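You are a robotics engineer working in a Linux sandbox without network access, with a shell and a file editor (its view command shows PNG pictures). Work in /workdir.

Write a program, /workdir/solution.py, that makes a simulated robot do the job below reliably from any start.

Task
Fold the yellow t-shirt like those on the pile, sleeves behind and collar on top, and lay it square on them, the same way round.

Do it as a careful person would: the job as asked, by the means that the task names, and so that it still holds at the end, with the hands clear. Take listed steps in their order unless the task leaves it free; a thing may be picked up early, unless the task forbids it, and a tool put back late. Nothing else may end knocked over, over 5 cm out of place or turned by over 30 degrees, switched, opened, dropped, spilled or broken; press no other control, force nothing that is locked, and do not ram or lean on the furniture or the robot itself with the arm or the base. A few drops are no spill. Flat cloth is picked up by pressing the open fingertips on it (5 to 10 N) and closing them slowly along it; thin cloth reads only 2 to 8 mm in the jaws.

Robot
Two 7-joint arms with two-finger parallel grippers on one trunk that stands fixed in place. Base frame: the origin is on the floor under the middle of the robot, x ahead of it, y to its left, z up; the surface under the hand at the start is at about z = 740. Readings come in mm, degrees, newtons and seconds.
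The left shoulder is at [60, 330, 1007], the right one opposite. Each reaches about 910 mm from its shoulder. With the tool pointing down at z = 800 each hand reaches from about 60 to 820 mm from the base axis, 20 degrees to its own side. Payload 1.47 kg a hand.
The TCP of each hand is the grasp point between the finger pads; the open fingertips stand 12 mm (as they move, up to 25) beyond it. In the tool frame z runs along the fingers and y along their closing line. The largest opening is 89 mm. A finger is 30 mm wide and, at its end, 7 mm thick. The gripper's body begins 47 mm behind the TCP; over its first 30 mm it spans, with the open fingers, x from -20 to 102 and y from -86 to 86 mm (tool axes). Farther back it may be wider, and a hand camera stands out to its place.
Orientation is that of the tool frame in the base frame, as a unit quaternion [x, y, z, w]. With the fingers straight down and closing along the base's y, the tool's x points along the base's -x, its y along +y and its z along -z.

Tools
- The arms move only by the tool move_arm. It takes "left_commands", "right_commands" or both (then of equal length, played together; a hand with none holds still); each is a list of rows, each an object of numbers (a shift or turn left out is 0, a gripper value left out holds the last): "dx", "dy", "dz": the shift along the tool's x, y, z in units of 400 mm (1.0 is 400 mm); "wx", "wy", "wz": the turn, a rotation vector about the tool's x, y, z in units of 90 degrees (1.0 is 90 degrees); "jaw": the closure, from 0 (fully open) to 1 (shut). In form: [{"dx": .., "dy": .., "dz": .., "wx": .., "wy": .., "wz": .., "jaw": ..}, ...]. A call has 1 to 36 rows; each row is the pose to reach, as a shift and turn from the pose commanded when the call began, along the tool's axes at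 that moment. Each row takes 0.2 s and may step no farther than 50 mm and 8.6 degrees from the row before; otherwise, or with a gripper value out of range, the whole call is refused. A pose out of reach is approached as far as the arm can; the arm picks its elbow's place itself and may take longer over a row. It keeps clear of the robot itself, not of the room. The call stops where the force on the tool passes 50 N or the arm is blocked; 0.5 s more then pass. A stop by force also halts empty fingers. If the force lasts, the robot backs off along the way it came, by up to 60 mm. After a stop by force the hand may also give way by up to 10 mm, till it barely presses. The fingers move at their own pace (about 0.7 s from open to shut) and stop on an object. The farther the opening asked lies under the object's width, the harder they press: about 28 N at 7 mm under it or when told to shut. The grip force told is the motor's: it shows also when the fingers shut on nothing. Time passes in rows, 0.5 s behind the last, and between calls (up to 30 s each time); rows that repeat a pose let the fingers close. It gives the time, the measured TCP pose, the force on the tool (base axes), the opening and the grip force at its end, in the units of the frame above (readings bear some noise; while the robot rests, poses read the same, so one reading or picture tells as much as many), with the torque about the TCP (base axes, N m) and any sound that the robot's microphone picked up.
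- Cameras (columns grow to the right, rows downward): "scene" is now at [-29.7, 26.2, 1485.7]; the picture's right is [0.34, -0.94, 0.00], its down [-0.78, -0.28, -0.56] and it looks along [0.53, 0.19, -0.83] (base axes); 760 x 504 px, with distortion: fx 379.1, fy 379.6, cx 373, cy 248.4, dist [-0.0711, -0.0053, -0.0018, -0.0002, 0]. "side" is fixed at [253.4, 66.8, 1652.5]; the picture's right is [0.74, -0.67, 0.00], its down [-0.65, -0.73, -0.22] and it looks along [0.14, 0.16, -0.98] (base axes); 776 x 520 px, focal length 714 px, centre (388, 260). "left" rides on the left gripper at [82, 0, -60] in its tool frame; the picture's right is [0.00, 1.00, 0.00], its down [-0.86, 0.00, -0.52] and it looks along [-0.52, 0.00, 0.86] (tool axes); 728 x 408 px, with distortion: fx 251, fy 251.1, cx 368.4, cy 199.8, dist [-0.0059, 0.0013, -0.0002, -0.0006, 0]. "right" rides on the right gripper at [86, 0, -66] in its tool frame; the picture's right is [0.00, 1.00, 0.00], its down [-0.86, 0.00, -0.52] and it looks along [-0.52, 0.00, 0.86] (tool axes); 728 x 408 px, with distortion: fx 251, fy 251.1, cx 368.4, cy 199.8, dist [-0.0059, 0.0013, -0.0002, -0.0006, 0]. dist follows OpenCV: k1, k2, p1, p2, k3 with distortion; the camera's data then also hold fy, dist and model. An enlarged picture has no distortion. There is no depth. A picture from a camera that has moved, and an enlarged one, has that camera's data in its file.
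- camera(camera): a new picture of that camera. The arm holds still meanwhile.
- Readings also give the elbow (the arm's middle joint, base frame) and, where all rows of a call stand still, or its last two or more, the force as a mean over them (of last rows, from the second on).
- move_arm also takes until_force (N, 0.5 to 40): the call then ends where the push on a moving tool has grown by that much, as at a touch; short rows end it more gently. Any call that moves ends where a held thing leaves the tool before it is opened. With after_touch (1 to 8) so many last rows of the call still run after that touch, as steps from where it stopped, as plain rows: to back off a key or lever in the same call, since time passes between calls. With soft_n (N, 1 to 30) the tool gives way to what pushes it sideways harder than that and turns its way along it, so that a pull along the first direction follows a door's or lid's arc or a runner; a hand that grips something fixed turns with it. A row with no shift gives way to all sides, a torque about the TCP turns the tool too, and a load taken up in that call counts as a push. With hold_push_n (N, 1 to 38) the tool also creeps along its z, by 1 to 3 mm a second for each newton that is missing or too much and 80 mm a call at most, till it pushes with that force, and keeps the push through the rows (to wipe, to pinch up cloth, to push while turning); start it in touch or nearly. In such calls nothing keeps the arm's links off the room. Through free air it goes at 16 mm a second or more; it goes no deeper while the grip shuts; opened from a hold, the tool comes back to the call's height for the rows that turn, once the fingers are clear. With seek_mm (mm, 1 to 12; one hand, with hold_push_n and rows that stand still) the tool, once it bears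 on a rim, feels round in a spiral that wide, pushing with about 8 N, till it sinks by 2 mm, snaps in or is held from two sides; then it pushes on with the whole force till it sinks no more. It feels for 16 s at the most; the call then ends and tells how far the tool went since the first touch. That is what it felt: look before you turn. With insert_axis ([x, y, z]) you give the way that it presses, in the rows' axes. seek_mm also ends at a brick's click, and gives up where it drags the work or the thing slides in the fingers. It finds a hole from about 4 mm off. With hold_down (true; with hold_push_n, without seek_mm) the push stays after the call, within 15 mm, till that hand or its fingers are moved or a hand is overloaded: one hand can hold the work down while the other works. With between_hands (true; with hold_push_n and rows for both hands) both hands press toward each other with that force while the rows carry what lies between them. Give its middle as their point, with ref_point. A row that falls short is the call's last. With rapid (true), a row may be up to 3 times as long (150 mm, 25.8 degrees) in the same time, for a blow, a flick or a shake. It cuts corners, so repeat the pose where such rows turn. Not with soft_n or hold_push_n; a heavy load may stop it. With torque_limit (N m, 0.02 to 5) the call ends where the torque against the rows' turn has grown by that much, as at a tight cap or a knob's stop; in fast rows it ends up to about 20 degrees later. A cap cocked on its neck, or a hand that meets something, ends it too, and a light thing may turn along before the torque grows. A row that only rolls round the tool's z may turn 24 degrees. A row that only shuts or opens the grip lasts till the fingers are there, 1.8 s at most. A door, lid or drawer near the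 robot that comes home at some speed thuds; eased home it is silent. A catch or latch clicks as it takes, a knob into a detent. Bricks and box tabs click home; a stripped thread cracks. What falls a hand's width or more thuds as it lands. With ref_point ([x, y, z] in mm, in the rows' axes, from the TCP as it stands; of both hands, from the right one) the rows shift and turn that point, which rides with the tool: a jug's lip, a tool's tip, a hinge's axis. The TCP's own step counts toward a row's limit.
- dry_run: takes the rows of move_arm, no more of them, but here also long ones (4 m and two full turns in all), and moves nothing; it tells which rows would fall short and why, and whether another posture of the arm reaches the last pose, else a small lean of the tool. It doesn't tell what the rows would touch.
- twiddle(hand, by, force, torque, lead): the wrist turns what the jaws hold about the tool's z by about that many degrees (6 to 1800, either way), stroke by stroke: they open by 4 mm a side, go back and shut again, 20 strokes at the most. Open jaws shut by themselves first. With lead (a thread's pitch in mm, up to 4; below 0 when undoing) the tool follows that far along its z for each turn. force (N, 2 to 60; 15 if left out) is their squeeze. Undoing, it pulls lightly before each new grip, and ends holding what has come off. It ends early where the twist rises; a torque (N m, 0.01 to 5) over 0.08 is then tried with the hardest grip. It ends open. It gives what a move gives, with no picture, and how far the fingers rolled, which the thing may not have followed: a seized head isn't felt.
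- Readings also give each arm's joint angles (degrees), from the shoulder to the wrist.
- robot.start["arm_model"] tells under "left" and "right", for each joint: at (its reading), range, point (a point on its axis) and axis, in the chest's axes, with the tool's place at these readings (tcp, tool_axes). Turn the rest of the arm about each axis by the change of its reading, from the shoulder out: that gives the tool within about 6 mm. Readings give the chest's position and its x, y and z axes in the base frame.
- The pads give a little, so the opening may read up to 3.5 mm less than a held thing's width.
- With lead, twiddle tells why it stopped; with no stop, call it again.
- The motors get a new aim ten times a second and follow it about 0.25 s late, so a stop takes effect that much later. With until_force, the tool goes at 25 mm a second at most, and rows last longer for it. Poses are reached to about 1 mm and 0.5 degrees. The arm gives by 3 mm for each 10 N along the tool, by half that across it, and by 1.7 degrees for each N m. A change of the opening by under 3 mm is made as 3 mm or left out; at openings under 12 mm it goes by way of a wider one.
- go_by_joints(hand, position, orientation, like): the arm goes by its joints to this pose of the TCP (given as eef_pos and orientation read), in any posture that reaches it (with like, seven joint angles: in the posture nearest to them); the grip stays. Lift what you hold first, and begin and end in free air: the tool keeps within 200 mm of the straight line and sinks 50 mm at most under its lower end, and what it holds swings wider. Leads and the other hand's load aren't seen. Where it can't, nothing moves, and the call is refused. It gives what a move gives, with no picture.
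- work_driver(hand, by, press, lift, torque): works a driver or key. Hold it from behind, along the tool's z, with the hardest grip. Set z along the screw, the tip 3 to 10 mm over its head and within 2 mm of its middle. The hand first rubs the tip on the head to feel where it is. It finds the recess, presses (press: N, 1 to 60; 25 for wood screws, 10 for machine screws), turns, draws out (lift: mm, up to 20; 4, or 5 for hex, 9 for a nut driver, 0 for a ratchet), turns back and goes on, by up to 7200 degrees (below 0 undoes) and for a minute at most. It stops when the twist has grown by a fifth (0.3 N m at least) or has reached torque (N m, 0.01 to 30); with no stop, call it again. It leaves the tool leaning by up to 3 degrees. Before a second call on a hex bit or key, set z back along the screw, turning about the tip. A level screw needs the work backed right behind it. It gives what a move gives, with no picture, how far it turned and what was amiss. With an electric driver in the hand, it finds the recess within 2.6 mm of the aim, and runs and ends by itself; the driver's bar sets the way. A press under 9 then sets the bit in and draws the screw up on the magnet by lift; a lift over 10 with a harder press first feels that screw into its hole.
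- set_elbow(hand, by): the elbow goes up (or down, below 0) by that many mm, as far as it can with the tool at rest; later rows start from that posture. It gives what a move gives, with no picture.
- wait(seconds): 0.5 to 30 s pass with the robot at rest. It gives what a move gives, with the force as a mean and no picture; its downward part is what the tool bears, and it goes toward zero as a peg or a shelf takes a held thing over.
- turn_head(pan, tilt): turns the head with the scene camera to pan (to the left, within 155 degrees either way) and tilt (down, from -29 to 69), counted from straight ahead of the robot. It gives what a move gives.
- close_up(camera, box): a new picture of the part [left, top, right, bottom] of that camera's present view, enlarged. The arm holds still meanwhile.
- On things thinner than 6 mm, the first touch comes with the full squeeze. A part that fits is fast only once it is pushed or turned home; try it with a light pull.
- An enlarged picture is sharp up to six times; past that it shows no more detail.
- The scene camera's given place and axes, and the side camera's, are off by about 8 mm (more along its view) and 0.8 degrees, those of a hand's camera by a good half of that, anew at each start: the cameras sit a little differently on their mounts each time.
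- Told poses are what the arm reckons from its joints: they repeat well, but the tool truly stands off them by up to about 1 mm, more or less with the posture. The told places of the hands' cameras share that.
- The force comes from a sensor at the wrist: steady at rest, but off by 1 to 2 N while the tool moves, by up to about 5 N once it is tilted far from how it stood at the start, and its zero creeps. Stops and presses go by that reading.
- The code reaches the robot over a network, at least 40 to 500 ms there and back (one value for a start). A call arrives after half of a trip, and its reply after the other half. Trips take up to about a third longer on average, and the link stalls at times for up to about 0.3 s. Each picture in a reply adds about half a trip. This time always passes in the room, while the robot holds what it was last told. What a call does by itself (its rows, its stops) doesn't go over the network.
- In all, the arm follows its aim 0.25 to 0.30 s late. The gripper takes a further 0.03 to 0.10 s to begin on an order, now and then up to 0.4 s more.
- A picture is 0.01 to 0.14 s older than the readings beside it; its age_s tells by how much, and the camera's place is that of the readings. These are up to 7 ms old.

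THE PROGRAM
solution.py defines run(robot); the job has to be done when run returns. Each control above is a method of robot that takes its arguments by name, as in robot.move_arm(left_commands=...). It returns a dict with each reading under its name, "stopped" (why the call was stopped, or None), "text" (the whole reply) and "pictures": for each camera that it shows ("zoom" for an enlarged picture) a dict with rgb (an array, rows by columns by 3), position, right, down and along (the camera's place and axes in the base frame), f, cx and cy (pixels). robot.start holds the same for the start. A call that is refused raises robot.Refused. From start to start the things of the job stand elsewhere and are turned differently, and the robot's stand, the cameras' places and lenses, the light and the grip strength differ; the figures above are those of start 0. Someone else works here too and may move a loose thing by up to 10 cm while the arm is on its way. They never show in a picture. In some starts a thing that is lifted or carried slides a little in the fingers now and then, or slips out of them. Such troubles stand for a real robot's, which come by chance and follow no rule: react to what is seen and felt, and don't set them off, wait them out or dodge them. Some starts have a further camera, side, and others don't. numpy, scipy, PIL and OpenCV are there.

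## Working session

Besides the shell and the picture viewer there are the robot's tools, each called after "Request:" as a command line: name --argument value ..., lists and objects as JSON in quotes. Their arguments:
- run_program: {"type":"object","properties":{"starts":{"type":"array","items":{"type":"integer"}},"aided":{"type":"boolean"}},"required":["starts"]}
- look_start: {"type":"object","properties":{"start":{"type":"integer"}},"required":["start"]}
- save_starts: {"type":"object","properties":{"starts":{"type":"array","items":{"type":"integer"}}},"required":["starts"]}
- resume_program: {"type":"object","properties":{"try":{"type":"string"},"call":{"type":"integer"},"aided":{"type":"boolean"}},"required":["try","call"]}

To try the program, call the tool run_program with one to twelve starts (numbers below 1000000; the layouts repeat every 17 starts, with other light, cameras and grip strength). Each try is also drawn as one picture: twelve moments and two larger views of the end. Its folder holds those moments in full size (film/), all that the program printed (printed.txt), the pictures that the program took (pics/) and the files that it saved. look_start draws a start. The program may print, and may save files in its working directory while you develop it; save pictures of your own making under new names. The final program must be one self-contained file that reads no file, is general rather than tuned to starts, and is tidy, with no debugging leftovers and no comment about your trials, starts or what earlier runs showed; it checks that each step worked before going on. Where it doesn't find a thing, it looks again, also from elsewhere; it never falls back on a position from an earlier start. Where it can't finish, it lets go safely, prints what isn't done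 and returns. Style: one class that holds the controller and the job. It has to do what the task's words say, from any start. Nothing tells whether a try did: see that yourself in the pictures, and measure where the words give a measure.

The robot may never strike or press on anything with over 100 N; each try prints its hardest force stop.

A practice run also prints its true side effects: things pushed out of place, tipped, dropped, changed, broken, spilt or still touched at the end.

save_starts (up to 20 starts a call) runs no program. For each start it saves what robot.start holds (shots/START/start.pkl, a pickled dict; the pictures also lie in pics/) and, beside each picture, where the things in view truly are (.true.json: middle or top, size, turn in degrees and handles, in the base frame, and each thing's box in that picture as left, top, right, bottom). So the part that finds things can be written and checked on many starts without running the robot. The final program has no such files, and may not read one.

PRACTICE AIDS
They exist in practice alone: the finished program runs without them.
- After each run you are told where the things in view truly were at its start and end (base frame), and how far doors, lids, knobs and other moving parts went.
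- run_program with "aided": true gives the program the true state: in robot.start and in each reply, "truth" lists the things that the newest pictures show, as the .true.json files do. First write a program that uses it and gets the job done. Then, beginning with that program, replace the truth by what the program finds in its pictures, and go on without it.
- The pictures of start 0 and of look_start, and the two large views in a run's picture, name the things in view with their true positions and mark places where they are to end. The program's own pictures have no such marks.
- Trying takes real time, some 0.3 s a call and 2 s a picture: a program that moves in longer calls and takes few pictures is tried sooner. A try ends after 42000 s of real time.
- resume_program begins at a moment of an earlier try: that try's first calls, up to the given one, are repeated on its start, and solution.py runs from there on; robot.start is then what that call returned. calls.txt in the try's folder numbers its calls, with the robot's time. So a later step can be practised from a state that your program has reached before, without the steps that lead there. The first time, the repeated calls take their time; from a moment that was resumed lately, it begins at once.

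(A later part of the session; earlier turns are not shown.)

```bash
cd /workdir; cat dev/base.py
```

```text
"""Shake out a T-shirt, fold it like those on the pile and lay it on them.

Lengths are in mm, angles in degrees, places in the base frame. A garment's pose is (x, y, heading):
the point between the tips of its collar, and the direction from its hem to its collar. Points of the
pattern are (across, down) from there.
"""
from types import SimpleNamespace

import cv2
import numpy as np
from scipy import ndimage
from scipy.optimize import least_squares
from scipy.spatial.transform import Rotation

HANDS = ("left", "right")
SIDE = {"left": 1, "right": -1}
OTHER = {"left": "right", "right": "left"}
SHOULDER = {hand: np.array([60.0, 330.0 * SIDE[hand], 1007.0]) for hand in HANDS}
FULL_GAP = 89.0
FINGERTIP = 24.6    # beyond the TCP, with the jaws nearly shut
WRIST = 247.0       # behind the TCP
WRIST_OFFSET = 76.0
LEAST_STRETCH = 185.0  # of an arm, shoulder to wrist
MOST_STRETCH = 612.0
REACH = 828.0  # along the table, from under the shoulder

HALF_WIDTH = 155.0
LENGTH = 445.0
PILE_HALF_WIDTH = 90.0
PILE_LENGTH = 218.0
PILE_HEIGHT = 42.0

CELL = 2.0
GRID_X = np.arange(130.0, 1100.0, CELL)
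GRID_Y = np.arange(-850.0, 760.0, CELL)


def unit(vector):
    return np.asarray(vector, float) / np.linalg.norm(vector)


def azimuth(vector):
    return float(np.degrees(np.arctan2(vector[1], vector[0])))


def direction(angle):
    return np.array([np.cos(np.radians(angle)), np.sin(np.radians(angle))])


def wrap(angle):
    return (angle + 180) % 360 - 180


def mirrored_line(*corners, spacing=6.0):
    """Points along a line of the pattern, and along its mirror image."""
    corners = np.array(corners, float)
    half = np.vstack([np.linspace(a, b, max(2, int(np.linalg.norm(b - a) / spacing)), endpoint=False)
                      for a, b in zip(corners, corners[1:])])
    return np.vstack([half, half * [-1, 1]])


COLLAR = ((0, 15), (25, 13), (42, 0), (54, 8))
SHIRT_OUTLINE = np.vstack([mirrored_line(*COLLAR, (127, 41)), mirrored_line((157, 200), (155, 370), spacing=9)])
COLLAR_OUTLINE = mirrored_line(*COLLAR, (66, 13), spacing=4)
HEM_OUTLINE = mirrored_line((0, 0), (150, 0), (155, 8), (155, 130))
FOLDED_OUTLINE = mirrored_line(*COLLAR, (88, 22), (91, 35), (87, 205), (75, 215), (0, 218))
FRONT_NECKLINE = mirrored_line((0, 67), (14, 65), (27, 59), (38, 49), (45, 38), spacing=3)


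def place(pose, points):
    """Where points of the pattern lie for a garment in this pose."""
    points = np.asarray(points, float)
    return pose[:2] + points[..., :1] * direction(pose[2] + 90) - points[..., 1:] * direction(pose[2])


def unplace(pose, points):
    offset = np.asarray(points, float) - pose[:2]
    return np.stack([offset @ direction(pose[2] + 90), -offset @ direction(pose[2])], -1)


def at_height(points, z):
    points = np.asarray(points, float)
    return np.concatenate([points, np.full(points.shape[:-1] + (1,), float(z))], -1)


def project(picture, points):
    offset = np.asarray(points, float) - picture["position"]
    depth = offset @ picture["along"]
    depth = np.where(depth > 1, depth, np.nan)
    x, y = offset @ picture["right"] / depth, offset @ picture["down"] / depth
    if picture.get("dist") is not None:
        k1, k2, p1, p2, k3 = picture["dist"]
        r2 = x * x + y * y
        gain = np.where(r2 < 3.2, 1 + k1 * r2 + k2 * r2 ** 2 + k3 * r2 ** 3, np.nan)
        x, y = (x * gain + 2 * p1 * x * y + p2 * (r2 + 2 * x * x),
                y * gain + p1 * (r2 + 2 * y * y) + 2 * p2 * x * y)
    return np.stack([picture["cx"] + picture["f"] * x, picture["cy"] + picture.get("fy", picture["f"]) * y], -1)


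def resample(picture, points):
    """The colours that a picture shows at a grid of points; black outside it."""
    pixels = np.nan_to_num(project(picture, points), nan=-9).astype(np.float32)
    return cv2.remap(np.ascontiguousarray(picture["rgb"]), pixels[..., 0], pixels[..., 1], cv2.INTER_LINEAR)


def remounted(picture, error):
    """The picture with its camera shifted and turned along its own axes."""
    axes = np.array([picture[key] for key in ("right", "down", "along")]).T
    turned = axes @ Rotation.from_rotvec(error[3:], degrees=True).as_matrix()
    return dict(picture, position=picture["position"] + axes @ error[:3],
                right=turned[:, 0], down=turned[:, 1], along=turned[:, 2])


def find_fingertips(picture, tip, turn):
    """The pixel at which the shut fingertips' end shows, and how well they match there."""
    corners = np.array([[x, y, z] for x in (-15, 15) for y in (-7, 7) for z in (-22, 0)])
    expected = project(picture, tip)
    scale = picture["f"] / np.linalg.norm(tip - picture["position"])
    half = int(40 * scale)
    outline = project(picture, tip + turn.apply(corners)) - expected + half
    shape = np.zeros((2 * half, 2 * half), np.uint8)
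    cv2.fillConvexPoly(shape, cv2.convexHull(np.round(outline * 8).astype(np.int32)), 1, shift=3)
    end = np.arange(2 * half)[:, None] > outline[:, 1].max() - 14 * scale
    inside = end & (shape > 0) & (cv2.distanceTransform(shape, cv2.DIST_L2, 5) < 4 * scale)
    around = end & (shape == 0) & (cv2.distanceTransform(1 - shape, cv2.DIST_L2, 5) < 4 * scale)
    light = cv2.GaussianBlur(picture["rgb"], (0, 0), 1).max(2).astype(np.float32)
    dark = np.clip(2 - light / (0.35 * np.percentile(light, 70)), 0, 1).astype(np.float32)
    match = cv2.matchTemplate(dark, (inside / inside.sum() - around / around.sum()).astype(np.float32), cv2.TM_CCORR)
    rows, columns = np.indices(match.shape) + half
    match[np.hypot(columns - expected[0], rows - expected[1]) > 50 * scale] = -1
    best = np.unravel_index(match.argmax(), match.shape)
    return np.array([columns[best], rows[best]], float), float(match[best])


def yellow(colours):
    hsv = cv2.cvtColor(cv2.GaussianBlur(colours, (0, 0), 0.6), cv2.COLOR_RGB2HSV)
    mask = (hsv[..., 0] >= 16) & (hsv[..., 0] <= 32) & (hsv[..., 1] > 120) & (hsv[..., 2] > 25)
    return ndimage.binary_opening(mask, np.ones((2, 2)))


def table_grid(z):
    return at_height(np.stack(np.meshgrid(GRID_X, GRID_Y, indexing="ij"), -1), z)


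def patches(mask, least=4000):
    """The connected parts of a mask of the table, largest first."""
    labels, _ = ndimage.label(mask)
    areas = np.bincount(labels.ravel())[1:] * CELL ** 2
    found = []
    for label in np.argsort(-areas)[:np.sum(areas > least)] + 1:
        part = ndimage.binary_fill_holes(labels == label).astype(np.uint8)
        rows, columns = np.nonzero(part)
        outside = cv2.distanceTransform(1 - part, cv2.DIST_L2, 5) - cv2.distanceTransform(part, cv2.DIST_L2, 5)
        found.append(SimpleNamespace(points=np.c_[GRID_X[rows], GRID_Y[columns]], area=len(rows) * CELL ** 2,
                                     outside=(outside - 0.5 * np.sign(outside)) * CELL))
    return found


def beyond_edge(patch, points):
    """How far points lie outside a patch (below 0: inside it)."""
    cells = (np.asarray(points) - [GRID_X[0], GRID_Y[0]]) / CELL
    return ndimage.map_coordinates(patch.outside, np.moveaxis(cells, -1, 0), order=1, mode="nearest")


def fit_outline(patch, outline, headings=range(0, 360, 6), near=None, foot=None):
    """The pose in which an outline best follows a patch's edge, and the share of it that does.

    For a thick thing, foot tells where the points under the outline show.
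    """
    def misfit(pose):
        points = place(pose, outline)
        off = beyond_edge(patch, points)
        return off if foot is None else np.maximum(off, beyond_edge(patch, foot(points)))

    points, guesses = patch.points[::7], [] if near is None else [near]
    for heading in headings:
        across, down = unplace(np.array([0, 0, heading]), points).T
        top = down.min()
        for rows in (down < top + 25, down < top + 110, down > top + outline[:, 1].max() - 60):
            if rows.any():
                middle = (across[rows].min() + across[rows].max()) / 2
                guesses.append(np.r_[place(np.array([0, 0, heading]), (middle, top)), heading])
    guesses.sort(key=lambda pose: np.minimum(abs(misfit(pose)), 25).mean())
    fits = []
    for pose in guesses[:6]:
        for slack in (10, 3):
            pose = least_squares(misfit, pose, loss="cauchy", f_scale=slack, x_scale=[1, 1, 0.3], max_nfev=12).x
        fits.append((pose, float(np.mean(abs(misfit(pose)) < 6)), np.minimum(abs(misfit(pose)), 12).mean()))
    return min(fits, key=lambda fit: fit[2])[:2]


def neckline(picture, pose, z):
    """How clearly the seam of the deep front neckline shows, and how far off its place in the pattern."""
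    grid = np.stack(np.meshgrid(np.arange(-100.0, 101), np.arange(-20.0, 110), indexing="ij"), -1)
    light = resample(picture, at_height(place(pose, grid), z)).astype(np.float32)[..., :2].sum(-1) + 1
    lines = np.clip(1 - cv2.GaussianBlur(light, (0, 0), 1.2) / cv2.GaussianBlur(light, (0, 0), 5), -0.05, 0.08)
    shifts = np.array([(across, down) for across in range(-44, 45, 2) for down in range(-24, 25)])
    lowest = FRONT_NECKLINE[0]
    seams = [lowest + (FRONT_NECKLINE - lowest) @ [[1, skew], [0, depth]] for depth in (0.7, 1, 1.35) for skew in (-0.2, 0, 0.2)]
    cells = np.round(np.array(seams)[:, None] + shifts[:, None] - grid[0, 0]).astype(int)
    strength = np.percentile(lines[cells[..., 0], cells[..., 1]], 30, axis=-1).max(0)
    return float(strength.max()), shifts[strength.argmax()]


def tip_of(points, outward, inset=14):
    """A point just inside the corner that lies farthest this way, and the direction in which that corner points."""
    end = points[np.argmax(points @ outward)]
    distance = np.linalg.norm(points - end, axis=1)
    way = unit(end - points[distance < 45].mean(0))
    near = points[distance < 28]
    reach = (near @ way).max()
    middle = near[near @ way > reach - 2 * inset].mean(0)
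    return middle + way * (reach - inset - middle @ way), azimuth(way)


def edge_of(points, through, outward):
    """Where a finger-wide lane through a point, followed in this direction, leaves the cloth."""
    offset = points - through
    lane = offset[abs(offset @ direction(outward + 90)) < 11] @ direction(outward)
    if len(lane) < 20:
        return None
    return through + direction(outward) * (np.sort(lane)[-6] + CELL / 2)


def tool_turn(camera_side, lean):
    """The tool with its camera at this azimuth and its fingers leaning by a level vector of degrees."""
    upright = Rotation.from_euler("xz", [180, camera_side], degrees=True)
    return Rotation.from_rotvec([lean[1], -lean[0], 0], degrees=True) * upright


def arm_stretch(hand, tip, turn):
    """The distance from shoulder to wrist, and the roll of the last joint."""
    x, y, z = turn.as_matrix().T
    reach = tip - (FINGERTIP + WRIST) * z - SHOULDER[hand]
    across = reach - (reach @ z) * z
    return np.hypot(reach @ z, np.linalg.norm(across) - WRIST_OFFSET), azimuth((across @ x, across @ y))


def within_reach(hand, tip, camera_side, lean):
    """The lean, with as much more of it from or to the shoulder as the arm needs to get there."""
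    def stretch(lean):
        return arm_stretch(hand, tip, tool_turn(camera_side, lean))[0]

    cramped = stretch(lean) < LEAST_STRETCH
    way = unit((tip - SHOULDER[hand])[:2]) * (-1 if cramped else 1)
    extra = 0.0
    for step in (8, 2, 0.5):
        while extra < 85 and (stretch(lean + extra * way) < LEAST_STRETCH if cramped
                              else stretch(lean + extra * way) > MOST_STRETCH):
            extra += step
        extra = max(0.0, extra - step)
    return lean + extra * way


def tip_drop(turn, gap):
    """How far the lowest corner of the fingertips lies under their middle."""
    x, y, _ = turn.as_matrix().T
    return 13 * abs(x[2]) + (gap / 2 + 5) * abs(y[2])


class Controller:
    def __init__(self, robot):
        self.robot = robot
        self.state = dict(robot.start)
        self.table = 740.0
        self.aim = {}
        self.mount = np.zeros(6)
        self.scene = None

    def require(self, condition, trouble):
        if not condition:
            raise RuntimeError(trouble)

    # ---- arms ----

    def call(self, control, **arguments):
        reply = getattr(self.robot, control)(**arguments)
        self.state.update(reply)
        return reply

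    def turn(self, hand):
        return Rotation.from_quat(self.state[hand + "_orientation"])

    def tip(self, hand):
        return self.state[hand + "_eef_pos"] + self.turn(hand).apply([0, 0, FINGERTIP])

    def holds(self, *hands):
        return all(0.6 < self.state[hand + "_finger_gap"] < 12 and self.aim[hand]["gap"] == 0 for hand in hands)

    def pose_for(self, hand, aim):
        """TCP, turn and gap for an aim; its height is that of the fingertips' lowest corner over the table."""
        tip = np.r_[aim["xy"], self.table + aim["z"]]
        turn = tool_turn(aim["side"], aim["lean"])
        return tip + [0, 0, tip_drop(turn, aim["gap"])] - turn.apply([0, 0, FINGERTIP]), turn, aim["gap"]

    def resolved(self, hand, aim, change):
        aim = dict(aim, **change)
        aim["xy"], aim["lean"] = np.array(aim["xy"], float), np.array(aim["lean"], float)
        away = azimuth(aim["xy"] - SHOULDER[hand][:2])
        self.require("xy" not in change or np.linalg.norm(aim["xy"] - SHOULDER[hand][:2]) < REACH + 8,
                     "the shirt lies out of reach")
        aim["side"] = away + wrap(aim["side"] - away)
        aim["lean"] = within_reach(hand, np.r_[aim["xy"], self.table + aim["z"] + 6], aim["side"], aim["lean"])
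        return aim

    def plan(self, legs):
        """Rows for each hand. A leg gives changes of the hands' aims, and may give a step length and least rows."""
        hands = [hand for hand in HANDS if any(hand in leg for leg in legs)]
        aims = {hand: self.aim[hand] for hand in hands}
        rows = {hand: [] for hand in hands}
        for leg in legs:
            step = leg.get("step", 45)
            ends = {hand: self.resolved(hand, aims[hand], leg.get(hand, {})) for hand in hands}
            count = leg.get("rows", 1)
            while True:
                paths = {hand: [self.pose_for(hand, {key: aims[hand][key] + (end - aims[hand][key]) * k / count
                                                     for key, end in ends[hand].items()}) for k in range(count + 1)]
                         for hand in hands}
                load = max(max(np.linalg.norm(a[0] - b[0]) / min(2 * step, 135),
                               np.linalg.norm(a[0] + a[1].apply([0, 0, FINGERTIP]) - b[0] - b[1].apply([0, 0, FINGERTIP])) / step,
                               np.degrees((a[1].inv() * b[1]).magnitude()) / (20 if step > 60 else 14))
                           for path in paths.values() for a, b in zip(path, path[1:]))
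                if load <= 1:
                    break
                count = max(count + 1, int(count * load))
            for hand in hands:
                rows[hand] += paths[hand][1:]
            aims = ends
        return rows, aims

    def commands(self, rows):
        commands = {}
        for hand, poses in rows.items():
            origin, back = np.array(self.state[hand + "_eef_pos"]), self.turn(hand).inv()
            commands[hand + "_commands"] = [
                dict(zip(("dx", "dy", "dz", "wx", "wy", "wz", "jaw"),
                         np.r_[back.apply(tcp - origin) / 400, (back * turn).as_rotvec(degrees=True) / 90,
                               np.clip(1 - gap / FULL_GAP, 0, 1)].tolist())) for tcp, turn, gap in poses]
        return commands

    def take_stock(self, hand):
        """Sets the aim to where the hand is."""
        turn, tip, aim = self.turn(hand), self.tip(hand), self.aim[hand]
        fingers = turn.apply([0, 0, 1])
        lean = fingers[:2] / max(np.linalg.norm(fingers[:2]), 1e-9) * np.degrees(np.arccos(np.clip(-fingers[2], -1, 1)))
        side = azimuth(((tool_turn(0, lean) * tool_turn(0, (0, 0)).inv()).inv() * turn).apply([1, 0, 0]))
        self.aim[hand] = dict(xy=tip[:2], z=tip[2] - self.table - tip_drop(turn, aim["gap"]),
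                              side=aim["side"] + wrap(side - aim["side"]), lean=lean, gap=aim["gap"])

    def go(self, *legs, **options):
        """Plays the legs; true if the hands got to their ends."""
        rows, aims = self.plan(legs)
        count = len(next(iter(rows.values())))
        share = int(np.ceil(count / np.ceil(count / 30)))
        for first in range(0, count, share):
            part = {hand: poses[first:first + share] for hand, poses in rows.items()}
            try:
                stopped = self.call("move_arm", **self.commands(part), **(options or {"rapid": True}))["stopped"]
            except self.robot.Refused:
                stopped = self.call("wait", seconds=0.5) is not None
            if stopped:
                break
        self.aim.update(aims)
        missed = [hand for hand in rows if np.linalg.norm(self.state[hand + "_eef_pos"] - rows[hand][-1][0]) > 8]
        for hand in rows:
            if stopped or options or hand in missed:
                self.aim[hand]["gap"] = part[hand][-1][2]
                self.take_stock(hand)
        self.require("blocked" not in str(stopped), "an arm was blocked")
        return not stopped and (bool(options) or not missed)

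    def go_by_joints(self, hand, **aim):
        """Takes a hand to an aim in a posture with the elbow up and the wrist in the middle of its range."""
        aim = self.resolved(hand, dict(side=0.0, lean=(0, 0), gap=self.aim.get(hand, {}).get("gap", FULL_GAP)), aim)
        tcp, turn, _ = self.pose_for(hand, aim)
        away = azimuth(tcp - SHOULDER[hand])
        like = [-SIDE[hand] * away, 0, 0, 100, 0, 80, -SIDE[hand] * wrap(away - aim["side"])]
        self.call("go_by_joints", hand=hand, position=tcp.tolist(), orientation=turn.as_quat().tolist(), like=like)
        self.aim[hand] = aim

    # ---- eyes ----

    def picture(self, points=None):
        """A picture of the head's camera, enlarged to these points if any are given."""
        if points is None:
            self.scene = self.call("camera", camera="scene")["pictures"]["scene"]
            return remounted(self.scene, self.mount)
        height, width = self.scene["rgb"].shape[:2]
        pixels = project(remounted(self.scene, self.mount), points).reshape(-1, 2)
        low = np.clip(np.nanmin(pixels, 0), 0, [width - 60, height - 40])
        high = np.clip(np.nanmax(pixels, 0), low + [60, 40], [width, height])
        box = np.r_[low, high].astype(int).tolist()
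        return remounted(self.call("close_up", camera="scene", box=box)["pictures"]["zoom"], self.mount)

    def face(self, pan, tilt):
        self.call("turn_head", pan=float(pan), tilt=float(tilt))
        return self.picture()

    def calibrate(self):
        """Finds how the head's camera sits on its mount, from where it sees the fingertips."""
        sightings = []
        for spots in (((600, 200, 165), (520, -500, 135)), ((520, 50, 185), (680, -400, 135)),
                      ((500, 100, 285), (450, -300, 285))):
            self.go({"step": 120, **{hand: dict(xy=spot[:2], z=spot[2], gap=0) for hand, spot in zip(HANDS, spots)}},
                    {"rows": 1})
            for hand in HANDS:
                tip = self.tip(hand)
                margin = 42 * np.linalg.norm(tip - self.scene["position"]) / self.scene["f"]
                picture = self.picture([tip + sign * margin * (1.5 * self.scene["right"] + self.scene["down"])
                                        for sign in (-1, 1)])
                pixel, match = find_fingertips(picture, tip, self.turn(hand))
                if match > 0.6:
                    sightings.append((picture, tip, pixel))

        def misfit(error):
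            seen = [(project(remounted(picture, error), tip) - pixel) * np.linalg.norm(tip - picture["position"])
                    / picture["f"] / 0.7 for picture, tip, pixel in sightings]
            return np.concatenate(seen + [error / [8, 8, 8, 0.8, 0.8, 0.8]])

        self.mount = least_squares(misfit, np.zeros(6), loss="soft_l1", f_scale=2.0).x
```

```bash
cd /workdir; cat dev/job.py
```

```text
from base import *

PARK = {"left": dict(xy=(330, 500), z=260, side=20.0, lean=(0, 0)),
        "right": dict(xy=(330, -620), z=260, side=-20.0, lean=(0, 0))}
HEAD_POSES = ((0, 55), (30, 55), (-30, 55), (0, 42))
LAST_ATTEMPT = 600.0  # s


class Job(Controller):
    V = {}
    on_pile = False

    def trace(self, *words):
        pass

    # ---- looking ----

    def find_pile(self, picture, near=None, least=0.52):
        """The pose of the pile's top shirt, or None."""
        eye, top = picture["position"], self.table + PILE_HEIGHT - 6

        def foot(points):
            return eye[:2] + (points - eye[:2]) * (eye[2] - top) / (eye[2] - self.table - 10)

        best = None
        for patch in patches(yellow(resample(picture, table_grid(top))), 25000):
            if near is not None and beyond_edge(patch, place(near, [(0, PILE_LENGTH / 2)]))[0] > 60:
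                continue
            turns = [range(a - 42, a + 43, 6) for a in (0, 90, 180, 270)] if near is None else [near[2] + np.arange(-30, 31, 6)]
            for headings in turns:
                pose, share = fit_outline(patch, FOLDED_OUTLINE, headings, near, foot)
                score = share + (10 * min(neckline(picture, pose, top + 4)[0], 0.03) if near is None else 0)
                if share > least and (best is None or score > best[0]):
                    best = score, pose
        self.trace("pile", best and (round(best[0], 2), best[1].round(1)))
        return None if best is None else best[1]

    def track_pile(self, picture):
        pile = None if self.on_pile else self.find_pile(picture, self.pile, least=0.7)
        if pile is not None:
            self.pile = pile

    def find_front_edge(self, picture):
        """How far ahead the table begins."""
        colours = resample(picture, table_grid(self.table))[:, (GRID_Y > -250) & (GRID_Y < self.pile[1])]
        lab = cv2.cvtColor(cv2.GaussianBlur(colours, (0, 0), 0.8), cv2.COLOR_RGB2LAB).astype(float)
        change = np.percentile(np.linalg.norm((lab[6:] - lab[:-6]) * [1, 3, 3], axis=-1), 30, axis=1)
        ahead = GRID_X[3:-3]
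        change[ahead > place(self.pile, FOLDED_OUTLINE)[:, 0].min()] = 0
        return ahead[change > 0.5 * change.max()].max() + 2

    def yellow_beside_pile(self, picture, z, margin, pile_height):
        """What shows yellow at this height over the table, but for the pile with a margin round it."""
        grid, eye = table_grid(self.table + z), picture["position"]
        rim = place(self.pile, [(across * (PILE_HALF_WIDTH + margin), down)
                                for across in (-1, 1) for down in (-margin, PILE_LENGTH + margin)])
        rim = np.vstack([eye[:2] + (rim - eye[:2]) * (eye[2] - self.table - z) / (eye[2] - self.table - height)
                         for height in (0, pile_height)])
        hidden = np.zeros(grid.shape[:2], np.uint8)
        cv2.fillConvexPoly(hidden, cv2.convexHull(((rim - grid[0, 0, :2]) / CELL)[:, ::-1].astype(np.int32)), 1)
        on_table = (grid[..., 0] > self.front - 40) & (grid[..., 0] < self.front + 700) & (grid[..., 1] < self.pile[1] + 150)
        return yellow(resample(picture, grid)) & on_table & (hidden == 0)

    def pile_picture(self):
        return self.picture(at_height(place(self.pile, [(across, down) for across in (-200, 200) for down in (-110, 330)]),
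                                      self.table + PILE_HEIGHT))

    def look(self, name="", z=4):
        """The loose shirt as a patch of the table; where it doesn't show, the head looks round."""
        picture = self.picture([(x, y, self.table) for x in (self.front - 40, self.front + 620)
                                for y in (self.lane - 480, self.pile[1] + 170)])
        self.track_pile(picture)
        self.trace("look", name, picture)
        found = patches(self.yellow_beside_pile(picture, z, 13, PILE_HEIGHT))
        if not found:
            for pan, tilt in HEAD_POSES:
                found = found or patches(self.yellow_beside_pile(self.face(pan, tilt), z, 13, PILE_HEIGHT))
            self.face(*HEAD_POSES[0])
        self.require(found, "the loose shirt is not to be seen on the table")
        return found[0]

    def front_neckline(self, pose, z):
        """How far off its place in the pattern the front neckline shows, or None."""
        picture = self.picture(at_height(place(pose, [(a, d) for a in (-130, 130) for d in (-40, 150)]), self.table + z))
        strength, shift = neckline(picture, pose, self.table + z)
        self.trace("look", "neck", picture)
        self.trace("neckline", round(strength, 3), shift)
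        return shift if strength > 0.025 else None

    def takeable(self, cloth, hand):
        """The points of the cloth that lie on the table, in this hand's reach and clear of the pile."""
        across, down = unplace(self.pile, cloth.points).T
        clear = (abs(across) > PILE_HALF_WIDTH + 25) | (abs(down - PILE_LENGTH / 2) > PILE_LENGTH / 2 + 25)
        near = np.linalg.norm(cloth.points - SHOULDER[hand][:2], axis=1) < REACH
        points = cloth.points[clear & near & (cloth.points[:, 0] > self.front + 4)]
        self.require(len(points) > 200, "the shirt lies out of reach")
        return points

    # ---- handling cloth ----

    def park(self, *first, hands=HANDS):
        return self.go(*first, {"step": 130, **{hand: PARK[hand] for hand in hands}})

    def grip_for(self, hand, xy, outward, tilt, side, slack):
        """The camera's side and the lean with which a hand closes along a direction, its outer finger lower."""
        tip = np.r_[xy, self.table + 6]
        choices = sorted((abs(off) + 0.8 * abs(lean) + 0.25 * abs(wrap(outward + off + flip - side)), off, flip, lean)
                         for off in range(-slack, slack + 1, 5) for flip in (90, -90) for lean in range(-20, 51, 5))
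        for _, off, flip, lean in choices:
            camera_side = outward + off + flip
            lean = lean * direction(camera_side) - tilt * direction(outward + off)
            stretch, roll = arm_stretch(hand, tip, tool_turn(camera_side, lean))
            if LEAST_STRETCH <= stretch <= MOST_STRETCH and abs(roll) < 140:
                return dict(side=camera_side, lean=lean)
        return dict(side=azimuth(tip - SHOULDER[hand]), lean=(0, 0))

    def pinch(self, spots, gap=26, tilt=6, thickness=6, over=80, push=7, slack=40, grips=None):
        """Pinches the cloth; spots gives each hand its place, its outer finger's side and its camera's best side."""
        above = {hand: dict(grips[hand] if grips else self.grip_for(hand, xy, outward, tilt, side, slack), xy=xy, z=over, gap=gap)
                 for hand, (xy, outward, side) in spots.items()}
        self.trace("pinch", {hand: (np.round(a["xy"]), round(a["side"]), np.round(a["lean"])) for hand, a in above.items()})
        self.go({"step": 130, **above}, {"step": 50, **{hand: dict(z=thickness + 3) for hand in spots}})
        if any(np.linalg.norm(self.tip(hand)[:2] - above[hand]["xy"]) > 12 or self.aim[hand]["z"] > thickness + 30 for hand in spots):
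            return False
        gaps = [gap] * 3 + list(np.linspace(gap, 15, 2 + int((gap - 15) / 7))) + [0] * 3
        self.go(*({hand: dict(xy=self.aim[hand]["xy"] + 0.6 * (-1) ** k * direction(self.aim[hand]["side"]), gap=opening)
                   for hand in spots} for k, opening in enumerate(gaps)), hold_push_n=push)
        if any(self.state[hand + "_gripper_force"] < 15 for hand in spots):
            self.call("wait", seconds=0.5)
        self.trace("pinched", {hand: (round(float(self.aim[hand]["z"]), 1), self.state[hand + "_finger_gap"]) for hand in spots})
        return self.holds(*spots)

    def letting_go(self, hands, sweep=None):
        """The legs that open the hands, brush the held edge flat and lift clear."""
        legs = [{hand: dict(gap=22, z=self.aim[hand]["z"] + rise) for hand in hands} for rise in (0.7, 1.5)]
        if sweep:
            legs.append({"step": 20, **{hand: dict(xy=self.aim[hand]["xy"] + sweep[hand]) for hand in hands}})
        return legs + [{"step": 45, **self.raised(hands, 70)}]

    def pair(self, middle, width, z, bearing=90, **more):
        """Aims for both hands, with the left one in this direction from the right."""
        return {hand: dict(xy=np.asarray(middle) + SIDE[hand] * width / 2 * direction(bearing), z=z,
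                           **{key: value[hand] if isinstance(value, dict) else value for key, value in more.items()})
                for hand in HANDS}

    def width(self):
        return float(np.linalg.norm(self.tip("left") - self.tip("right")))

    def bearing(self):
        return azimuth(self.tip("left") - self.tip("right"))

    def raised(self, hands, by):
        return {hand: dict(z=self.aim[hand]["z"] + by) for hand in hands}

    def turn_over(self, targets, z):
        """Carries what the hands hold in an arc to these places."""
        starts = {hand: self.aim[hand] for hand in targets}
        way = max(np.linalg.norm(targets[hand] - starts[hand]["xy"]) for hand in targets)
        count = max(4, int(np.ceil(way * 1.5 / 42)))
        legs = []
        for k in range(1, count + 1):
            along, up = (1 - np.cos(np.pi * k / count)) / 2, np.sin(np.pi * k / count)
            legs.append({hand: dict(xy=aim["xy"] + (targets[hand] - aim["xy"]) * along,
                                    z=aim["z"] + (z - aim["z"]) * k / count + 0.38 * way * up) for hand, aim in starts.items()})
        self.go(*legs)
        return self.holds(*targets)

    def put_down(self):
        """Lays what the hands still hold on the free part of the table, and takes them away."""
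        held = [hand for hand in HANDS if self.holds(hand)]
        if any(self.aim[hand]["z"] > 35 for hand in held):
            free = [hand for hand in HANDS if hand not in held]
            if free:
                self.park(self.raised(free, 40), hands=free)
            offset = np.array([self.front + 120, self.lane]) - np.mean([self.aim[hand]["xy"] for hand in held], 0)
            offset[0] += max(0, 420 - self.front - 120)
            self.go({"step": 60, **{hand: dict(z=max(self.aim[hand]["z"], 380)) for hand in held}},
                    {"step": 80, **{hand: dict(xy=self.aim[hand]["xy"] + offset) for hand in held}},
                    {"step": 60, **{hand: dict(xy=self.aim[hand]["xy"] + offset + [170, 0], z=30) for hand in held}})
            self.on_pile = False
        self.park(*self.letting_go(HANDS))

    # ---- spreading ----

    def draw_out(self, hand, xy, way, thickness=12):
        """Takes the shirt by one spot, lets it hang and lays it out behind the hand."""
        if not self.pinch({hand: (xy, way + 90, -60 * SIDE[hand])}, gap=24, tilt=0, thickness=thickness, over=130, slack=90):
            return False
        x = max(self.front, 330)
        start, end = (np.array([[x, -380], [x + 340, 75]]) if hand == "left" else np.array([[x, -10], [x + 340, -440]]))
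        self.go(self.raised([hand], 90), {"step": 100, hand: dict(xy=start, z=530, side=-100 * SIDE[hand], lean=(0, 0))}, {"rows": 1},
                {"step": 60, hand: dict(xy=(start + end) / 2, z=280, side=-115 * SIDE[hand], lean=(0, 0))},
                {"step": 60, hand: dict(xy=end, z=20, side=-125 * SIDE[hand], lean=(0, 0))})
        return self.holds(hand)

    def take_far_corner(self, hand, cloth, outward):
        xy, way = tip_of(self.takeable(cloth, hand), outward)
        return self.pinch({hand: (xy, way + 90, -90)}, gap=26, tilt=0, thickness=8, slack=90)

    def take_by_two_corners(self, cloth):
        """Draws the shirt out with one hand and takes its far end with the other."""
        middle = cloth.points.mean(0)
        hand = "left" if np.linalg.norm(middle - SHOULDER["left"][:2]) < 700 else "right"
        points = self.takeable(cloth, hand)
        farthest = points[np.argmax(np.linalg.norm(points - middle, axis=1))]
        if not self.draw_out(hand, *tip_of(points, unit(farthest - middle), 12)):
            return False
        cloth, held = self.look("rope"), self.tip(hand)[:2]
        farthest = cloth.points[np.argmax(np.linalg.norm(cloth.points - held, axis=1))]
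        return self.take_far_corner(OTHER[hand], cloth, unit(farthest - held))

    def hang_and_lay(self, length, free_end, sides, width=None, slant=0):
        """Lets the shirt hang taut from both hands and lays it down away from the robot, drawing it smooth."""
        def at(ahead, z, lean):
            return self.pair(np.array([free_end, self.lane - slant]) + ahead * direction(slant), apart, z, 90 + slant,
                             side={hand: sides[hand] + slant for hand in HANDS}, lean=-lean * direction(slant))

        back = max(-75, 215 - free_end)
        lean = max(0, (330 - free_end - back) / 5)
        apart = width or self.width() - 10
        self.go(self.raised(HANDS, 50), {"step": 85, **at(back, length + 25, lean)})
        if width is None and self.holds(*HANDS):
            apart = max(self.width() + 10, 495)
            self.go({"step": 5, **at(back, length + 25, lean)}, until_force=2.0)
        self.trace("hang", round(self.width()))
        self.require(self.holds(*HANDS), "the shirt slipped out of the fingers")
        self.trace("hanging")
        apart = self.width() - 4
        self.go({"step": 48, **at(back + 0.42 * (length - back), 0.64 * length, 0)}, {"step": 48, **at(length - 18, 32, 20)},
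                at(length, 6, 20))
        self.require(self.holds(*HANDS), "the shirt slipped out of the fingers")

    def bring_hem_near(self):
        """Trades corners till the shirt lies with its hem stretched toward the robot; gives the cloth and the hem's pose."""
        last = None
        for _ in range(4):
            self.hang_and_lay(350, max(self.front + 40, 330), dict.fromkeys(HANDS, -90))
            cloth = self.look("laid")
            hem, square = fit_outline(cloth, HEM_OUTLINE, range(138, 223, 6))
            self.trace("fits", np.round(hem), round(square, 2))
            if square > 0.78:
                self.go(*self.letting_go(HANDS))
                return cloth, hem
            corner = tip_of(cloth.points, direction(180))[0]
            nearest = min(HANDS, key=lambda hand: np.linalg.norm(self.tip(hand)[:2] - corner))
            last = OTHER[last] if last else nearest
            self.go(*self.letting_go([last]))
            self.require(self.take_far_corner(last, cloth, direction(180)), "the pinch at a corner missed")
        self.require(False, "the hem would not come to lie straight")

    def take_hem(self, cloth, hem):
        """Pinches both ends of the hem; where it points at the robot, the left hand takes the far one."""
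        sideways = abs(wrap(hem[2] - 90)) < 45
        signs = sorted((-1, 1), key=lambda sign: -place(hem, (sign, 0))[0 if sideways else 1])
        edges = [edge_of(cloth.points, place(hem, (sign * 143, 60)), hem[2]) for sign in signs]
        if any(edge is None for edge in edges):
            return False
        return self.pinch({hand: (edge - 10 * direction(hem[2]), hem[2], 0 if sideways else -90)
                           for hand, edge in zip(HANDS, edges)}, gap=36)

    def seize_hem(self, cloth, hem):
        """Takes the hem, looking again after a pinch that missed."""
        for _ in range(3):
            if self.take_hem(cloth, hem):
                return
            self.park(*self.letting_go(HANDS))
            cloth = self.look("again")
            hem, square = fit_outline(cloth, HEM_OUTLINE, hem[2] + np.arange(-30, 31, 6), near=hem)
            self.require(square > 0.7, "the hem no longer lies straight")
        self.require(False, "the pinches at the hem missed")

    def hem_sides(self):
        return {hand: self.aim[hand]["side"] + 90 - self.bearing() for hand in HANDS}

    def brush_hem(self):
        return dict.fromkeys(HANDS, 30 * direction(self.bearing() - 90))

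    def swap_hands(self, width):
        """Lays the hem down pointing at the robot, so that each hand can take the other's corner."""
        x, sides = max(self.front + 175, 480), self.hem_sides()

        def at(y, z, turn):
            return self.pair((x, y), width, z, 90 + turn, side={hand: sides[hand] + turn for hand in HANDS}, lean=(0, 0))

        self.go(self.raised(HANDS, 50), {"step": 85, **at(-230, LENGTH + 10, 0)}, {"step": 60, **at(-210, 330, 50)},
                {"step": 60, **at(-100, 140, 70)}, {"step": 50, **at(0, 30, 90)}, at(20, 6, 90))
        self.require(self.holds(*HANDS), "the shirt slipped out of the fingers")
        self.park(*self.letting_go(HANDS, self.brush_hem()))
        return self.look("swap"), np.array([x, 35, 90.0])

    def take_off_pile(self):
        for down in (170, 90):
            taken = self.draw_out("left", place(self.pile, (0, down)), 0, PILE_HEIGHT + 14)
            self.park(*self.letting_go(["left"]))
            if taken:
                break
        self.on_pile = False

    def spread_out(self):
        """Gets the shirt to lie flat on its front with its collar to the robot; gives the cloth and its pose."""
        cloth = self.look("heap")
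        hem, square = fit_outline(cloth, HEM_OUTLINE)
        if square < 0.9 or abs(wrap(hem[2] + 90)) < 45:
            self.require(self.take_by_two_corners(cloth), "the pinch at a corner missed")
            cloth, hem = self.bring_hem_near()
        free_end = max(self.front - 22, 265)
        slant = next((slant for slant in (0, 4, 8) if np.linalg.norm(
            [free_end, self.lane] + LENGTH * direction(slant) - SHOULDER["left"][:2]) < REACH - 15), 12)
        for _ in range(4):
            self.seize_hem(cloth, hem)
            width = self.width() + 10
            self.hang_and_lay(LENGTH - 18, free_end, self.hem_sides(), width, slant)
            cloth = self.look("laid")
            pose, flat = fit_outline(cloth, SHIRT_OUTLINE, range(150, 223, 6))
            self.trace("fits", np.round(pose), round(flat, 2))
            if flat > 0.6 and self.front_neckline(pose, 4) is not None:
                cloth, hem = self.swap_hands(width)
                continue
            self.park(*self.letting_go(HANDS, self.brush_hem()))
            cloth = self.look("flat")
            pose, flat = fit_outline(cloth, SHIRT_OUTLINE, range(150, 223, 6), near=pose)
            sleeves = self.margins(cloth, pose, (40, 205))
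            hem, square = fit_outline(cloth, HEM_OUTLINE, range(-30, 43, 6))
            self.trace("flat", np.round(pose), round(flat, 2), sleeves, np.round(hem), round(square, 2))
            if flat > 0.8 and min(sleeves.values()) > 180:
                return cloth, pose
            self.require(square > 0.6, "the shirt would not lie flat")
        self.require(False, "the shirt would not lie flat")

    # ---- folding ----

    def margins(self, cloth, pose, rows):
        """How far the cloth reaches out on each hand's side within these rows of the pattern."""
        across, down = unplace(pose, cloth.points).T
        across = across[(down > rows[0]) & (down < rows[1])]
        self.require(len(across) > 100, "the shirt has shifted")
        return {hand: round(np.percentile(-SIDE[hand] * across, 99.7)) for hand in HANDS}

    def find_collar(self, cloth, pose):
        """The pose, shifted to where the collar lies now."""
        across, down = unplace(pose, cloth.points).T
        self.require(np.sum(abs(across) < 60) > 100, "the shirt has shifted")
        guess = np.r_[place(pose, (0, np.percentile(down[abs(across) < 60], 0.3) - 3)), pose[2]]
        return np.r_[fit_outline(cloth, COLLAR_OUTLINE, (), guess)[0][:2], pose[2]]

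    def outermost(self, cloth, pose, hand, rows, slant):
        """The spot to pinch where the cloth reaches farthest out on this hand's side, within rows of the pattern."""
        down = unplace(pose, cloth.points)[:, 1]
        points = cloth.points[(down > rows[0]) & (down < rows[1])]
        outward = pose[2] - SIDE[hand] * (90 + slant)
        reach = points @ direction(outward)
        edge = edge_of(points, points[reach > reach.max() - 14].mean(0), outward)
        self.require(edge is not None, "the shirt's edge is ragged")
        return edge - 5 * direction(outward), outward, 0

    def fold_edges(self, spots, targets, pose, heights):
        """Pinches the spots, then turns each over onto the back."""
        self.pinch(spots)
        for hand in spots:
            folded = self.holds(hand) and self.turn_over({hand: place(pose, targets[hand])}, heights[hand])
            sweep = {hand: 25 * SIDE[hand] * direction(pose[2] + 90)} if folded else None
            self.park(*self.letting_go([hand], sweep), hands=[hand])

    def fold_sides(self, flat, pose):
        """Folds the sides onto the back, first at the hem, then with the sleeves."""
        cloth, now = flat, pose
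        for rows, slant, fold_at, heights in (((365, 400), 0, self.V.get("hem_at", 72), dict(left=10, right=10)),
                                              ((40, 225), 25, self.V.get("sleeve_at", 80), dict(left=12, right=17))):
            targets = {}
            for hand in HANDS:
                across, down = unplace(pose, self.outermost(flat, pose, hand, rows, slant)[0])
                down += self.V.get("sleeve_down", 0) if slant else 0
                targets[hand] = (np.sign(across) * (2 * fold_at + 22 - (6 if hand == "right" else 0)) - across, down)
            self.trace("targets", {hand: np.round(target) for hand, target in targets.items()})
            for attempt in range(4):
                margins = self.margins(cloth, pose, rows)
                self.trace("margins", rows, margins)
                hands = [hand for hand in HANDS if margins[hand] > 125]
                if not hands:
                    break
                self.require(attempt < 3, "the sides would not stay folded")
                self.fold_edges({hand: self.outermost(cloth, pose, hand, rows, slant) for hand in hands}, targets, now, heights)
                cloth = self.look("sides", 6)
            now = self.find_collar(cloth, pose)
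            self.trace("collar", unplace(pose, now[:2]).round())
        return cloth

    def fold_in_half(self, cloth, pose):
        """Brings the hem up to the shoulders."""
        for _ in range(3):
            across, down = unplace(pose, cloth.points).T
            top = np.percentile(down[abs(across) < 60], 0.3)
            spots = {}
            for hand in HANDS:
                outward = pose[2] - SIDE[hand] * 90
                lane = down[abs(SIDE[hand] * across + 55) < 12]
                self.require(len(lane) > 100, "the shirt has shifted")
                edge = edge_of(cloth.points, place(pose, (0, np.percentile(lane, 99.5) - 20)), outward)
                self.require(edge is not None, "the shirt's edge is ragged")
                spots[hand] = (edge - 9 * direction(outward), outward, 0)
            if self.pinch(spots, gap=34, tilt=10, thickness=12, slack=20):
                break
            self.park(*self.letting_go(HANDS))
            cloth = self.look("strip", 6)
        self.require(self.holds(*HANDS), "the pinches at the hem missed")
        targets = {}
        for hand in HANDS:
            across, down = unplace(pose, self.aim[hand]["xy"])
            targets[hand] = place(pose, (across + 4 * np.sign(across), 2 * (top + PILE_LENGTH) - down + self.V.get("loop", 65)))
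        self.trace("half", round(top))
        self.require(self.turn_over(targets, 28), "the hem slipped out of the fingers")
        self.park(*self.letting_go(HANDS))

    # ---- stacking ----

    def splayed(self, lean, bearing):
        return {hand: np.asarray(lean) - SIDE[hand] * 10 * direction(bearing) for hand in HANDS}

    def straighten(self):
        for hand in HANDS:
            if abs(self.state[hand + "_joint angles"][2]) > 40:
                self.go_by_joints(hand, **PARK[hand])

    def take_fold(self, pose):
        """Pinches the folded shirt at both ends of its fold; gives its length, and how far its collar lies to the left."""
        gap, outward = self.V.get("gap", 44), pose[2] + 180
        self.straighten()
        for _ in range(3):
            cloth = self.look("half", 14)
            across, down = unplace(pose, cloth.points).T
            middle = np.percentile(across[down > down.max() - 50], [0.5, 99.5]).mean()
            edges = {hand: edge_of(cloth.points, place(pose, (middle - SIDE[hand] * 69, 100)), outward) for hand in HANDS}
            self.require(all(edge is not None for edge in edges.values()), "the folded shirt is too narrow")
            length = np.mean([unplace(pose, edge)[1] for edge in edges.values()]) - np.percentile(down[abs(across) < 60], 0.3)
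            self.trace("length", round(length), round(middle), np.percentile(across, [0.2, 99.8]).round(), round(np.ptp(down)),
                       round(fit_outline(cloth, FOLDED_OUTLINE, [pose[2]])[1], 2))
            leans = self.splayed(-12 * direction(outward), pose[2] - 90)
            aside = middle - unplace(pose, self.find_collar(cloth, pose)[:2])[0]
            self.trace("aside", round(aside))
            held = self.pinch({hand: (edge - (gap / 2 - 9) * direction(outward), outward, 0) for hand, edge in edges.items()},
                              gap=gap, thickness=20, push=8, grips={hand: dict(side=pose[2] - 90, lean=leans[hand]) for hand in HANDS})
            if held and all(self.state[hand + "_finger_gap"] > 4.2 for hand in HANDS):
                self.trace("hands")
                return length, aside
            self.park(*self.letting_go(HANDS))
        self.require(False, "the pinches at the fold missed")

    def stack(self, pose):
        """Lets the folded shirt hang from its fold and lays it on the pile, collar end first and front up."""
        length, aside = self.take_fold(pose)
        width, bearing = self.width() + self.V.get("taut", 6), self.bearing()
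        start = (self.aim["left"]["xy"] + self.aim["right"]["xy"]) / 2
        hanging, toward = length - 5, direction(pose[2])
        clear = hanging + PILE_HEIGHT + 25
        upright = self.splayed((0, 0), bearing)
        self.go({"step": 35, **self.pair(start + 0.3 * hanging * toward, width, 0.55 * hanging, bearing)},
                {"step": 35, **self.pair(start + 0.75 * hanging * toward, width, hanging, bearing, lean=upright)},
                {"step": 35, **self.pair(start + 0.75 * hanging * toward, width, clear, bearing, lean=upright)})
        self.require(self.holds(*HANDS), "the folded shirt slipped out of the fingers")
        picture = self.pile_picture()
        self.trace("look", "pile", picture)
        self.track_pile(picture)
        ahead = direction(self.pile[2])

        def at(down, z, lean=0, off=0):
            return {"step": 32, **self.pair(place(self.pile, (off, down)), width, PILE_HEIGHT + z, self.pile[2] + 90,
                                            lean=self.splayed(lean * ahead, self.pile[2] + 90), side=self.pile[2] + 90)}

        end, off, lean = 96 + length / 2, -np.clip(aside + 6, -20, 20), self.V.get("last_lean", 25)
        self.on_pile = True
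        self.go(at(-25, clear - PILE_HEIGHT, 0, off), {"rows": 1})
        self.require(self.holds(*HANDS), "the folded shirt slipped out of the fingers")
        self.trace("hanging")
        self.go(at(-25, hanging - 18, 0, off), at(0.4 * hanging, 0.66 * hanging, 0.4 * lean, 0.7 * off),
                at(end - 16, 40, lean), at(end, 12, lean))
        sweep = self.V.get("last_sweep", 0)
        self.park(*self.letting_go(HANDS, {hand: -ahead * sweep for hand in HANDS} if sweep else None))

    def check_stack(self):
        picture = self.pile_picture()
        self.trace("look", "placed", picture)
        overhang = [round(sum(patch.area for patch in patches(self.yellow_beside_pile(picture, 55, margin, 62), 40)))
                    for margin in (10, 15, 20, 25)]
        shift = self.front_neckline(self.pile, 66)
        self.trace("overhang", overhang, shift)

    # ---- the job ----

    def get_ready(self):
        self.go_by_joints("right", xy=(480, -480), z=135)
        self.go_by_joints("left", xy=(600, 200), z=165)
        self.face(*HEAD_POSES[0])
        self.calibrate()
        self.park()
        picture = self.picture()
        self.pile = self.find_pile(picture)
        for pan, tilt in HEAD_POSES[1:]:
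            if self.pile is None:
                self.pile = self.find_pile(self.face(pan, tilt))
                picture = self.face(*HEAD_POSES[0])
        self.require(self.pile is not None, "the pile is not to be seen")
        self.front = self.find_front_edge(picture)
        self.lane = min(place(self.pile, FOLDED_OUTLINE)[:, 1].min() - 280, 0)
        self.trace("look", "survey", picture)
        self.trace("ready", self.mount.round(2), self.pile.round(1), self.front, self.lane)

    def attempt(self):
        self.straighten()
        if self.on_pile:
            self.take_off_pile()
        cloth, pose = self.spread_out()
        self.fold_in_half(self.fold_sides(cloth, pose), pose)
        self.stack(pose)
        self.check_stack()

    def work(self):
        self.get_ready()
        while self.state["t"] < self.V.get("until", LAST_ATTEMPT):
            try:
                return self.attempt()
            except RuntimeError as trouble:
                self.trace("TROUBLE", trouble)
                self.put_down()
```

```bash
cd /workdir; cat dev/devtools.py; cat dev/t_ghost.py; cat dev/final.py; cat dev/placed.py; cat dev/seq.py
```

```text
import os, pickle, time
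from job import *
np.set_printoptions(precision=1, suppress=True, linewidth=200)
def log(*a):
    with open('log.txt','a') as f: f.write(' '.join(str(x) for x in a)+'\n')
class Traced:
    n=0; k=0; t0=None; hand_pics=True
    def call(s,control,**kw):
        t0=time.time(); s.t0=s.t0 or t0; s.n+=1; truth=s.state.get('truth')
        try: r=super().call(control,**kw)
        except s.robot.Refused as e: log(f'#{s.n} {control} REFUSED {e}'); raise
        if not r.get('truth'): s.state['truth']=truth
        if control in('close_up','camera'): return r
        extra=[l[:230] for l in r['text'].split('\n') if l and not l.startswith(('t:','left_','right_','chest','head','left joints','right joints','taken')) and l!=r.get('stopped')]
        log(f'#{s.n} {control} rows {max(len(kw.get(h+"_commands",[])) for h in HANDS)} wall {time.time()-t0:.0f}/{time.time()-s.t0:.0f} t={r.get("t")}',*(['STOP',str(r['stopped'])[:200]] if r.get('stopped') else []),*extra)
        for h in HANDS:
            if h+'_commands' in kw or kw.get('hand')==h:
                log('     ',h[0],s.tip(h)-[0,0,740],'F',r[h+'_force'],'gap',r[h+'_finger_gap'],r[h+'_gripper_force'],'q',np.round(r[h+'_joint angles']).astype(int).tolist())
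        return r
    def go(s,*a,**k):
        ok=super().go(*a,**k)
        if not ok and not k: log('   NOT THERE')
        return ok
    def save(s,name,p):
        s.k+=1; pickle.dump((p,s.state.get('truth'),{k:v for k,v in s.state.items() if k not in('pictures','arm_model','truth')}),open(f'v{s.k:02d}_{name}.pkl','wb')); log('   view',s.k,name)
    def trace(s,what,*a):
        if what=='look': return s.save(*a)
        if what=='hanging':
            mid=(s.tip('left')+s.tip('right'))/2; w=s.width()/2+110
            if s.hand_pics and s.width()<200: s.save('wrist',s.call('camera',camera='left')['pictures']['left'])
            return s.save('hang',s.picture([[mid[0]+dx,mid[1]+dy,z] for dx in(-90,90) for dy in(-w,w) for z in(s.table,mid[2]+50)]))
        if what=='hands':
            mid=(s.tip('left')+s.tip('right'))/2
            return s.save('grip',s.picture([mid+[dx,dy,dz] for dx in(-60,60) for dy in(-120,120) for dz in(0,50)]))
        log('  ',what,*a)
    def restore(s,run):
        import re
        m=re.search(r'ready \[([^\]]*)\] \[([^\]]*)\] (\S+) (\S+)',open(f'/workdir/runs/{run}/log.txt').read())
        s.mount,s.pile=[np.array(m.group(k).split(),float) for k in(1,2)]; s.front,s.lane=float(m.group(3)),float(m.group(4))
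        log('   ready',s.mount,s.pile,s.front,s.lane)
        s.call('wait',seconds=0.5); s.picture()
        for h in HANDS:
            g=s.state[h+'_finger_gap']; s.aim[h]=dict(side=0.,gap=0 if g<12 else g); s.take_stock(h)
import sys,os,json; sys.path[:0]=['/workdir/dev']; os.makedirs('/tmp/f',exist_ok=True); os.chdir('/tmp/f'); open('log.txt','w')
from ghost import *; import fake
class G(Ghost):
    def calibrate(s): pass
    def find_pile(s,p,near=None,least=0): c=[x for x in s.state['truth'] if 'folded' in x['name']][0]['centre']; return np.array([c[0]+103,c[1],1.])
    def find_front_edge(s,p): return s.pile[0]-295
for a in sys.argv[1:]:
    n,v=a.split(':',1); log('=====',a); g=G(fake.Fake(int(n))); g.V=json.loads(v); g.work()
import sys,glob,pickle,numpy as np
np.set_printoptions(precision=0,suppress=True,linewidth=200)
for f in [x for p in sys.argv[1:] for x in sorted(glob.glob(p))]:
    p,t,st=pickle.load(open(f,'rb')); sh=[x for x in t if x['name']=='yellow t-shirt'][0]; pl=max([x for x in t if 'folded' in x['name']],key=lambda x:x['centre'][2])
    c=np.array(pl['centre'][:2]); K=np.array(sh['corners'])[:,:2]-c
    print(f.split('/')[1][4:],f.split('/')[2][:3],'x',K[:,0].min(),K[:,0].max(),'y',K[:,1].min(),K[:,1].max(),'corners',K.astype(int).tolist(),'top',sh['top_z'],'neck',np.array(sh['neck'])-[*c,782],'mid',np.array(sh['centre'])-[*c,782])
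print(sh); print(pl)
import sys,glob,pickle,os,re; sys.path.insert(0,'/workdir/dev')
from job import *; from mont import mont
def show(f,z=793):
    p,t,st=pickle.load(open(f,'rb'))
    pl=[x for x in t if 'folded' in x['name']]
    if pl: c=max(pl,key=lambda x:x['centre'][2])['centre']
    else: c=[float(v) for v in re.search(r'ready \[[^\]]*\] \[([^\]]*)\]',open(os.path.dirname(f)+'/log.txt').read()).group(1).split()]; c[0]-=103
    h=170; k=1.5
    g=np.stack(np.meshgrid(c[0]+h-np.arange(2*h*k)/k,c[1]+h-np.arange(2*h*k)/k,indexing='ij'),-1)
    im=resample(p,at_height(g,z))[:,:,::-1].copy()
    px=lambda P:(int((c[1]+h-P[1])*k),int((c[0]+h-P[0])*k))
    cv2.rectangle(im,px((c[0]+109,c[1]+92)),px((c[0]-114,c[1]-92)),(255,0,0),1)
    sh=[x for x in t if x['name']=='yellow t-shirt']
    for P,col in zip(sh[0]['own_corners']+[sh[0]['neck']],[(255,0,0),(255,0,0),(0,0,255),(0,0,255),(0,200,0)]): cv2.circle(im,px(P),3,col,-1)
    return im
if __name__=='__main__':
    fs=[f for pat in sys.argv[3:] for f in sorted(glob.glob(pat))]
    mont([show(f) for f in fs],'/workdir/dev/view/m.png',int(sys.argv[1]),int(sys.argv[2]),[f.split('/')[1]+' '+os.path.basename(f)[:-4] for f in fs])
import sys,glob; sys.path.insert(0,'/workdir/dev')
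import views, tops, placed
from mont import mont
ims=[];ls=[]
for d in sys.argv[3:]:
    fs=sorted(glob.glob(d+'/v*.pkl')); i=([k for k,f in enumerate(fs) if 'flat' in f] or [0])[-1]
    for f in fs[i:]:
        n=f.split('/')[-1][4:-4]
        if n in('pile','neck','grip'): continue
        try: im=tops.show(f,170,754) if n=='half' else placed.show(f,795) if n=='placed' else views.show(f) if n in('grip','hang','wrist') else tops.show(f,275,746)
        except Exception: continue
        ims.append(im); ls.append(d.split('start')[-1]+' '+f.split('/')[-1][:-4])
mont(ims,'/workdir/dev/view/m.png',int(sys.argv[1]),int(sys.argv[2]),ls)
```

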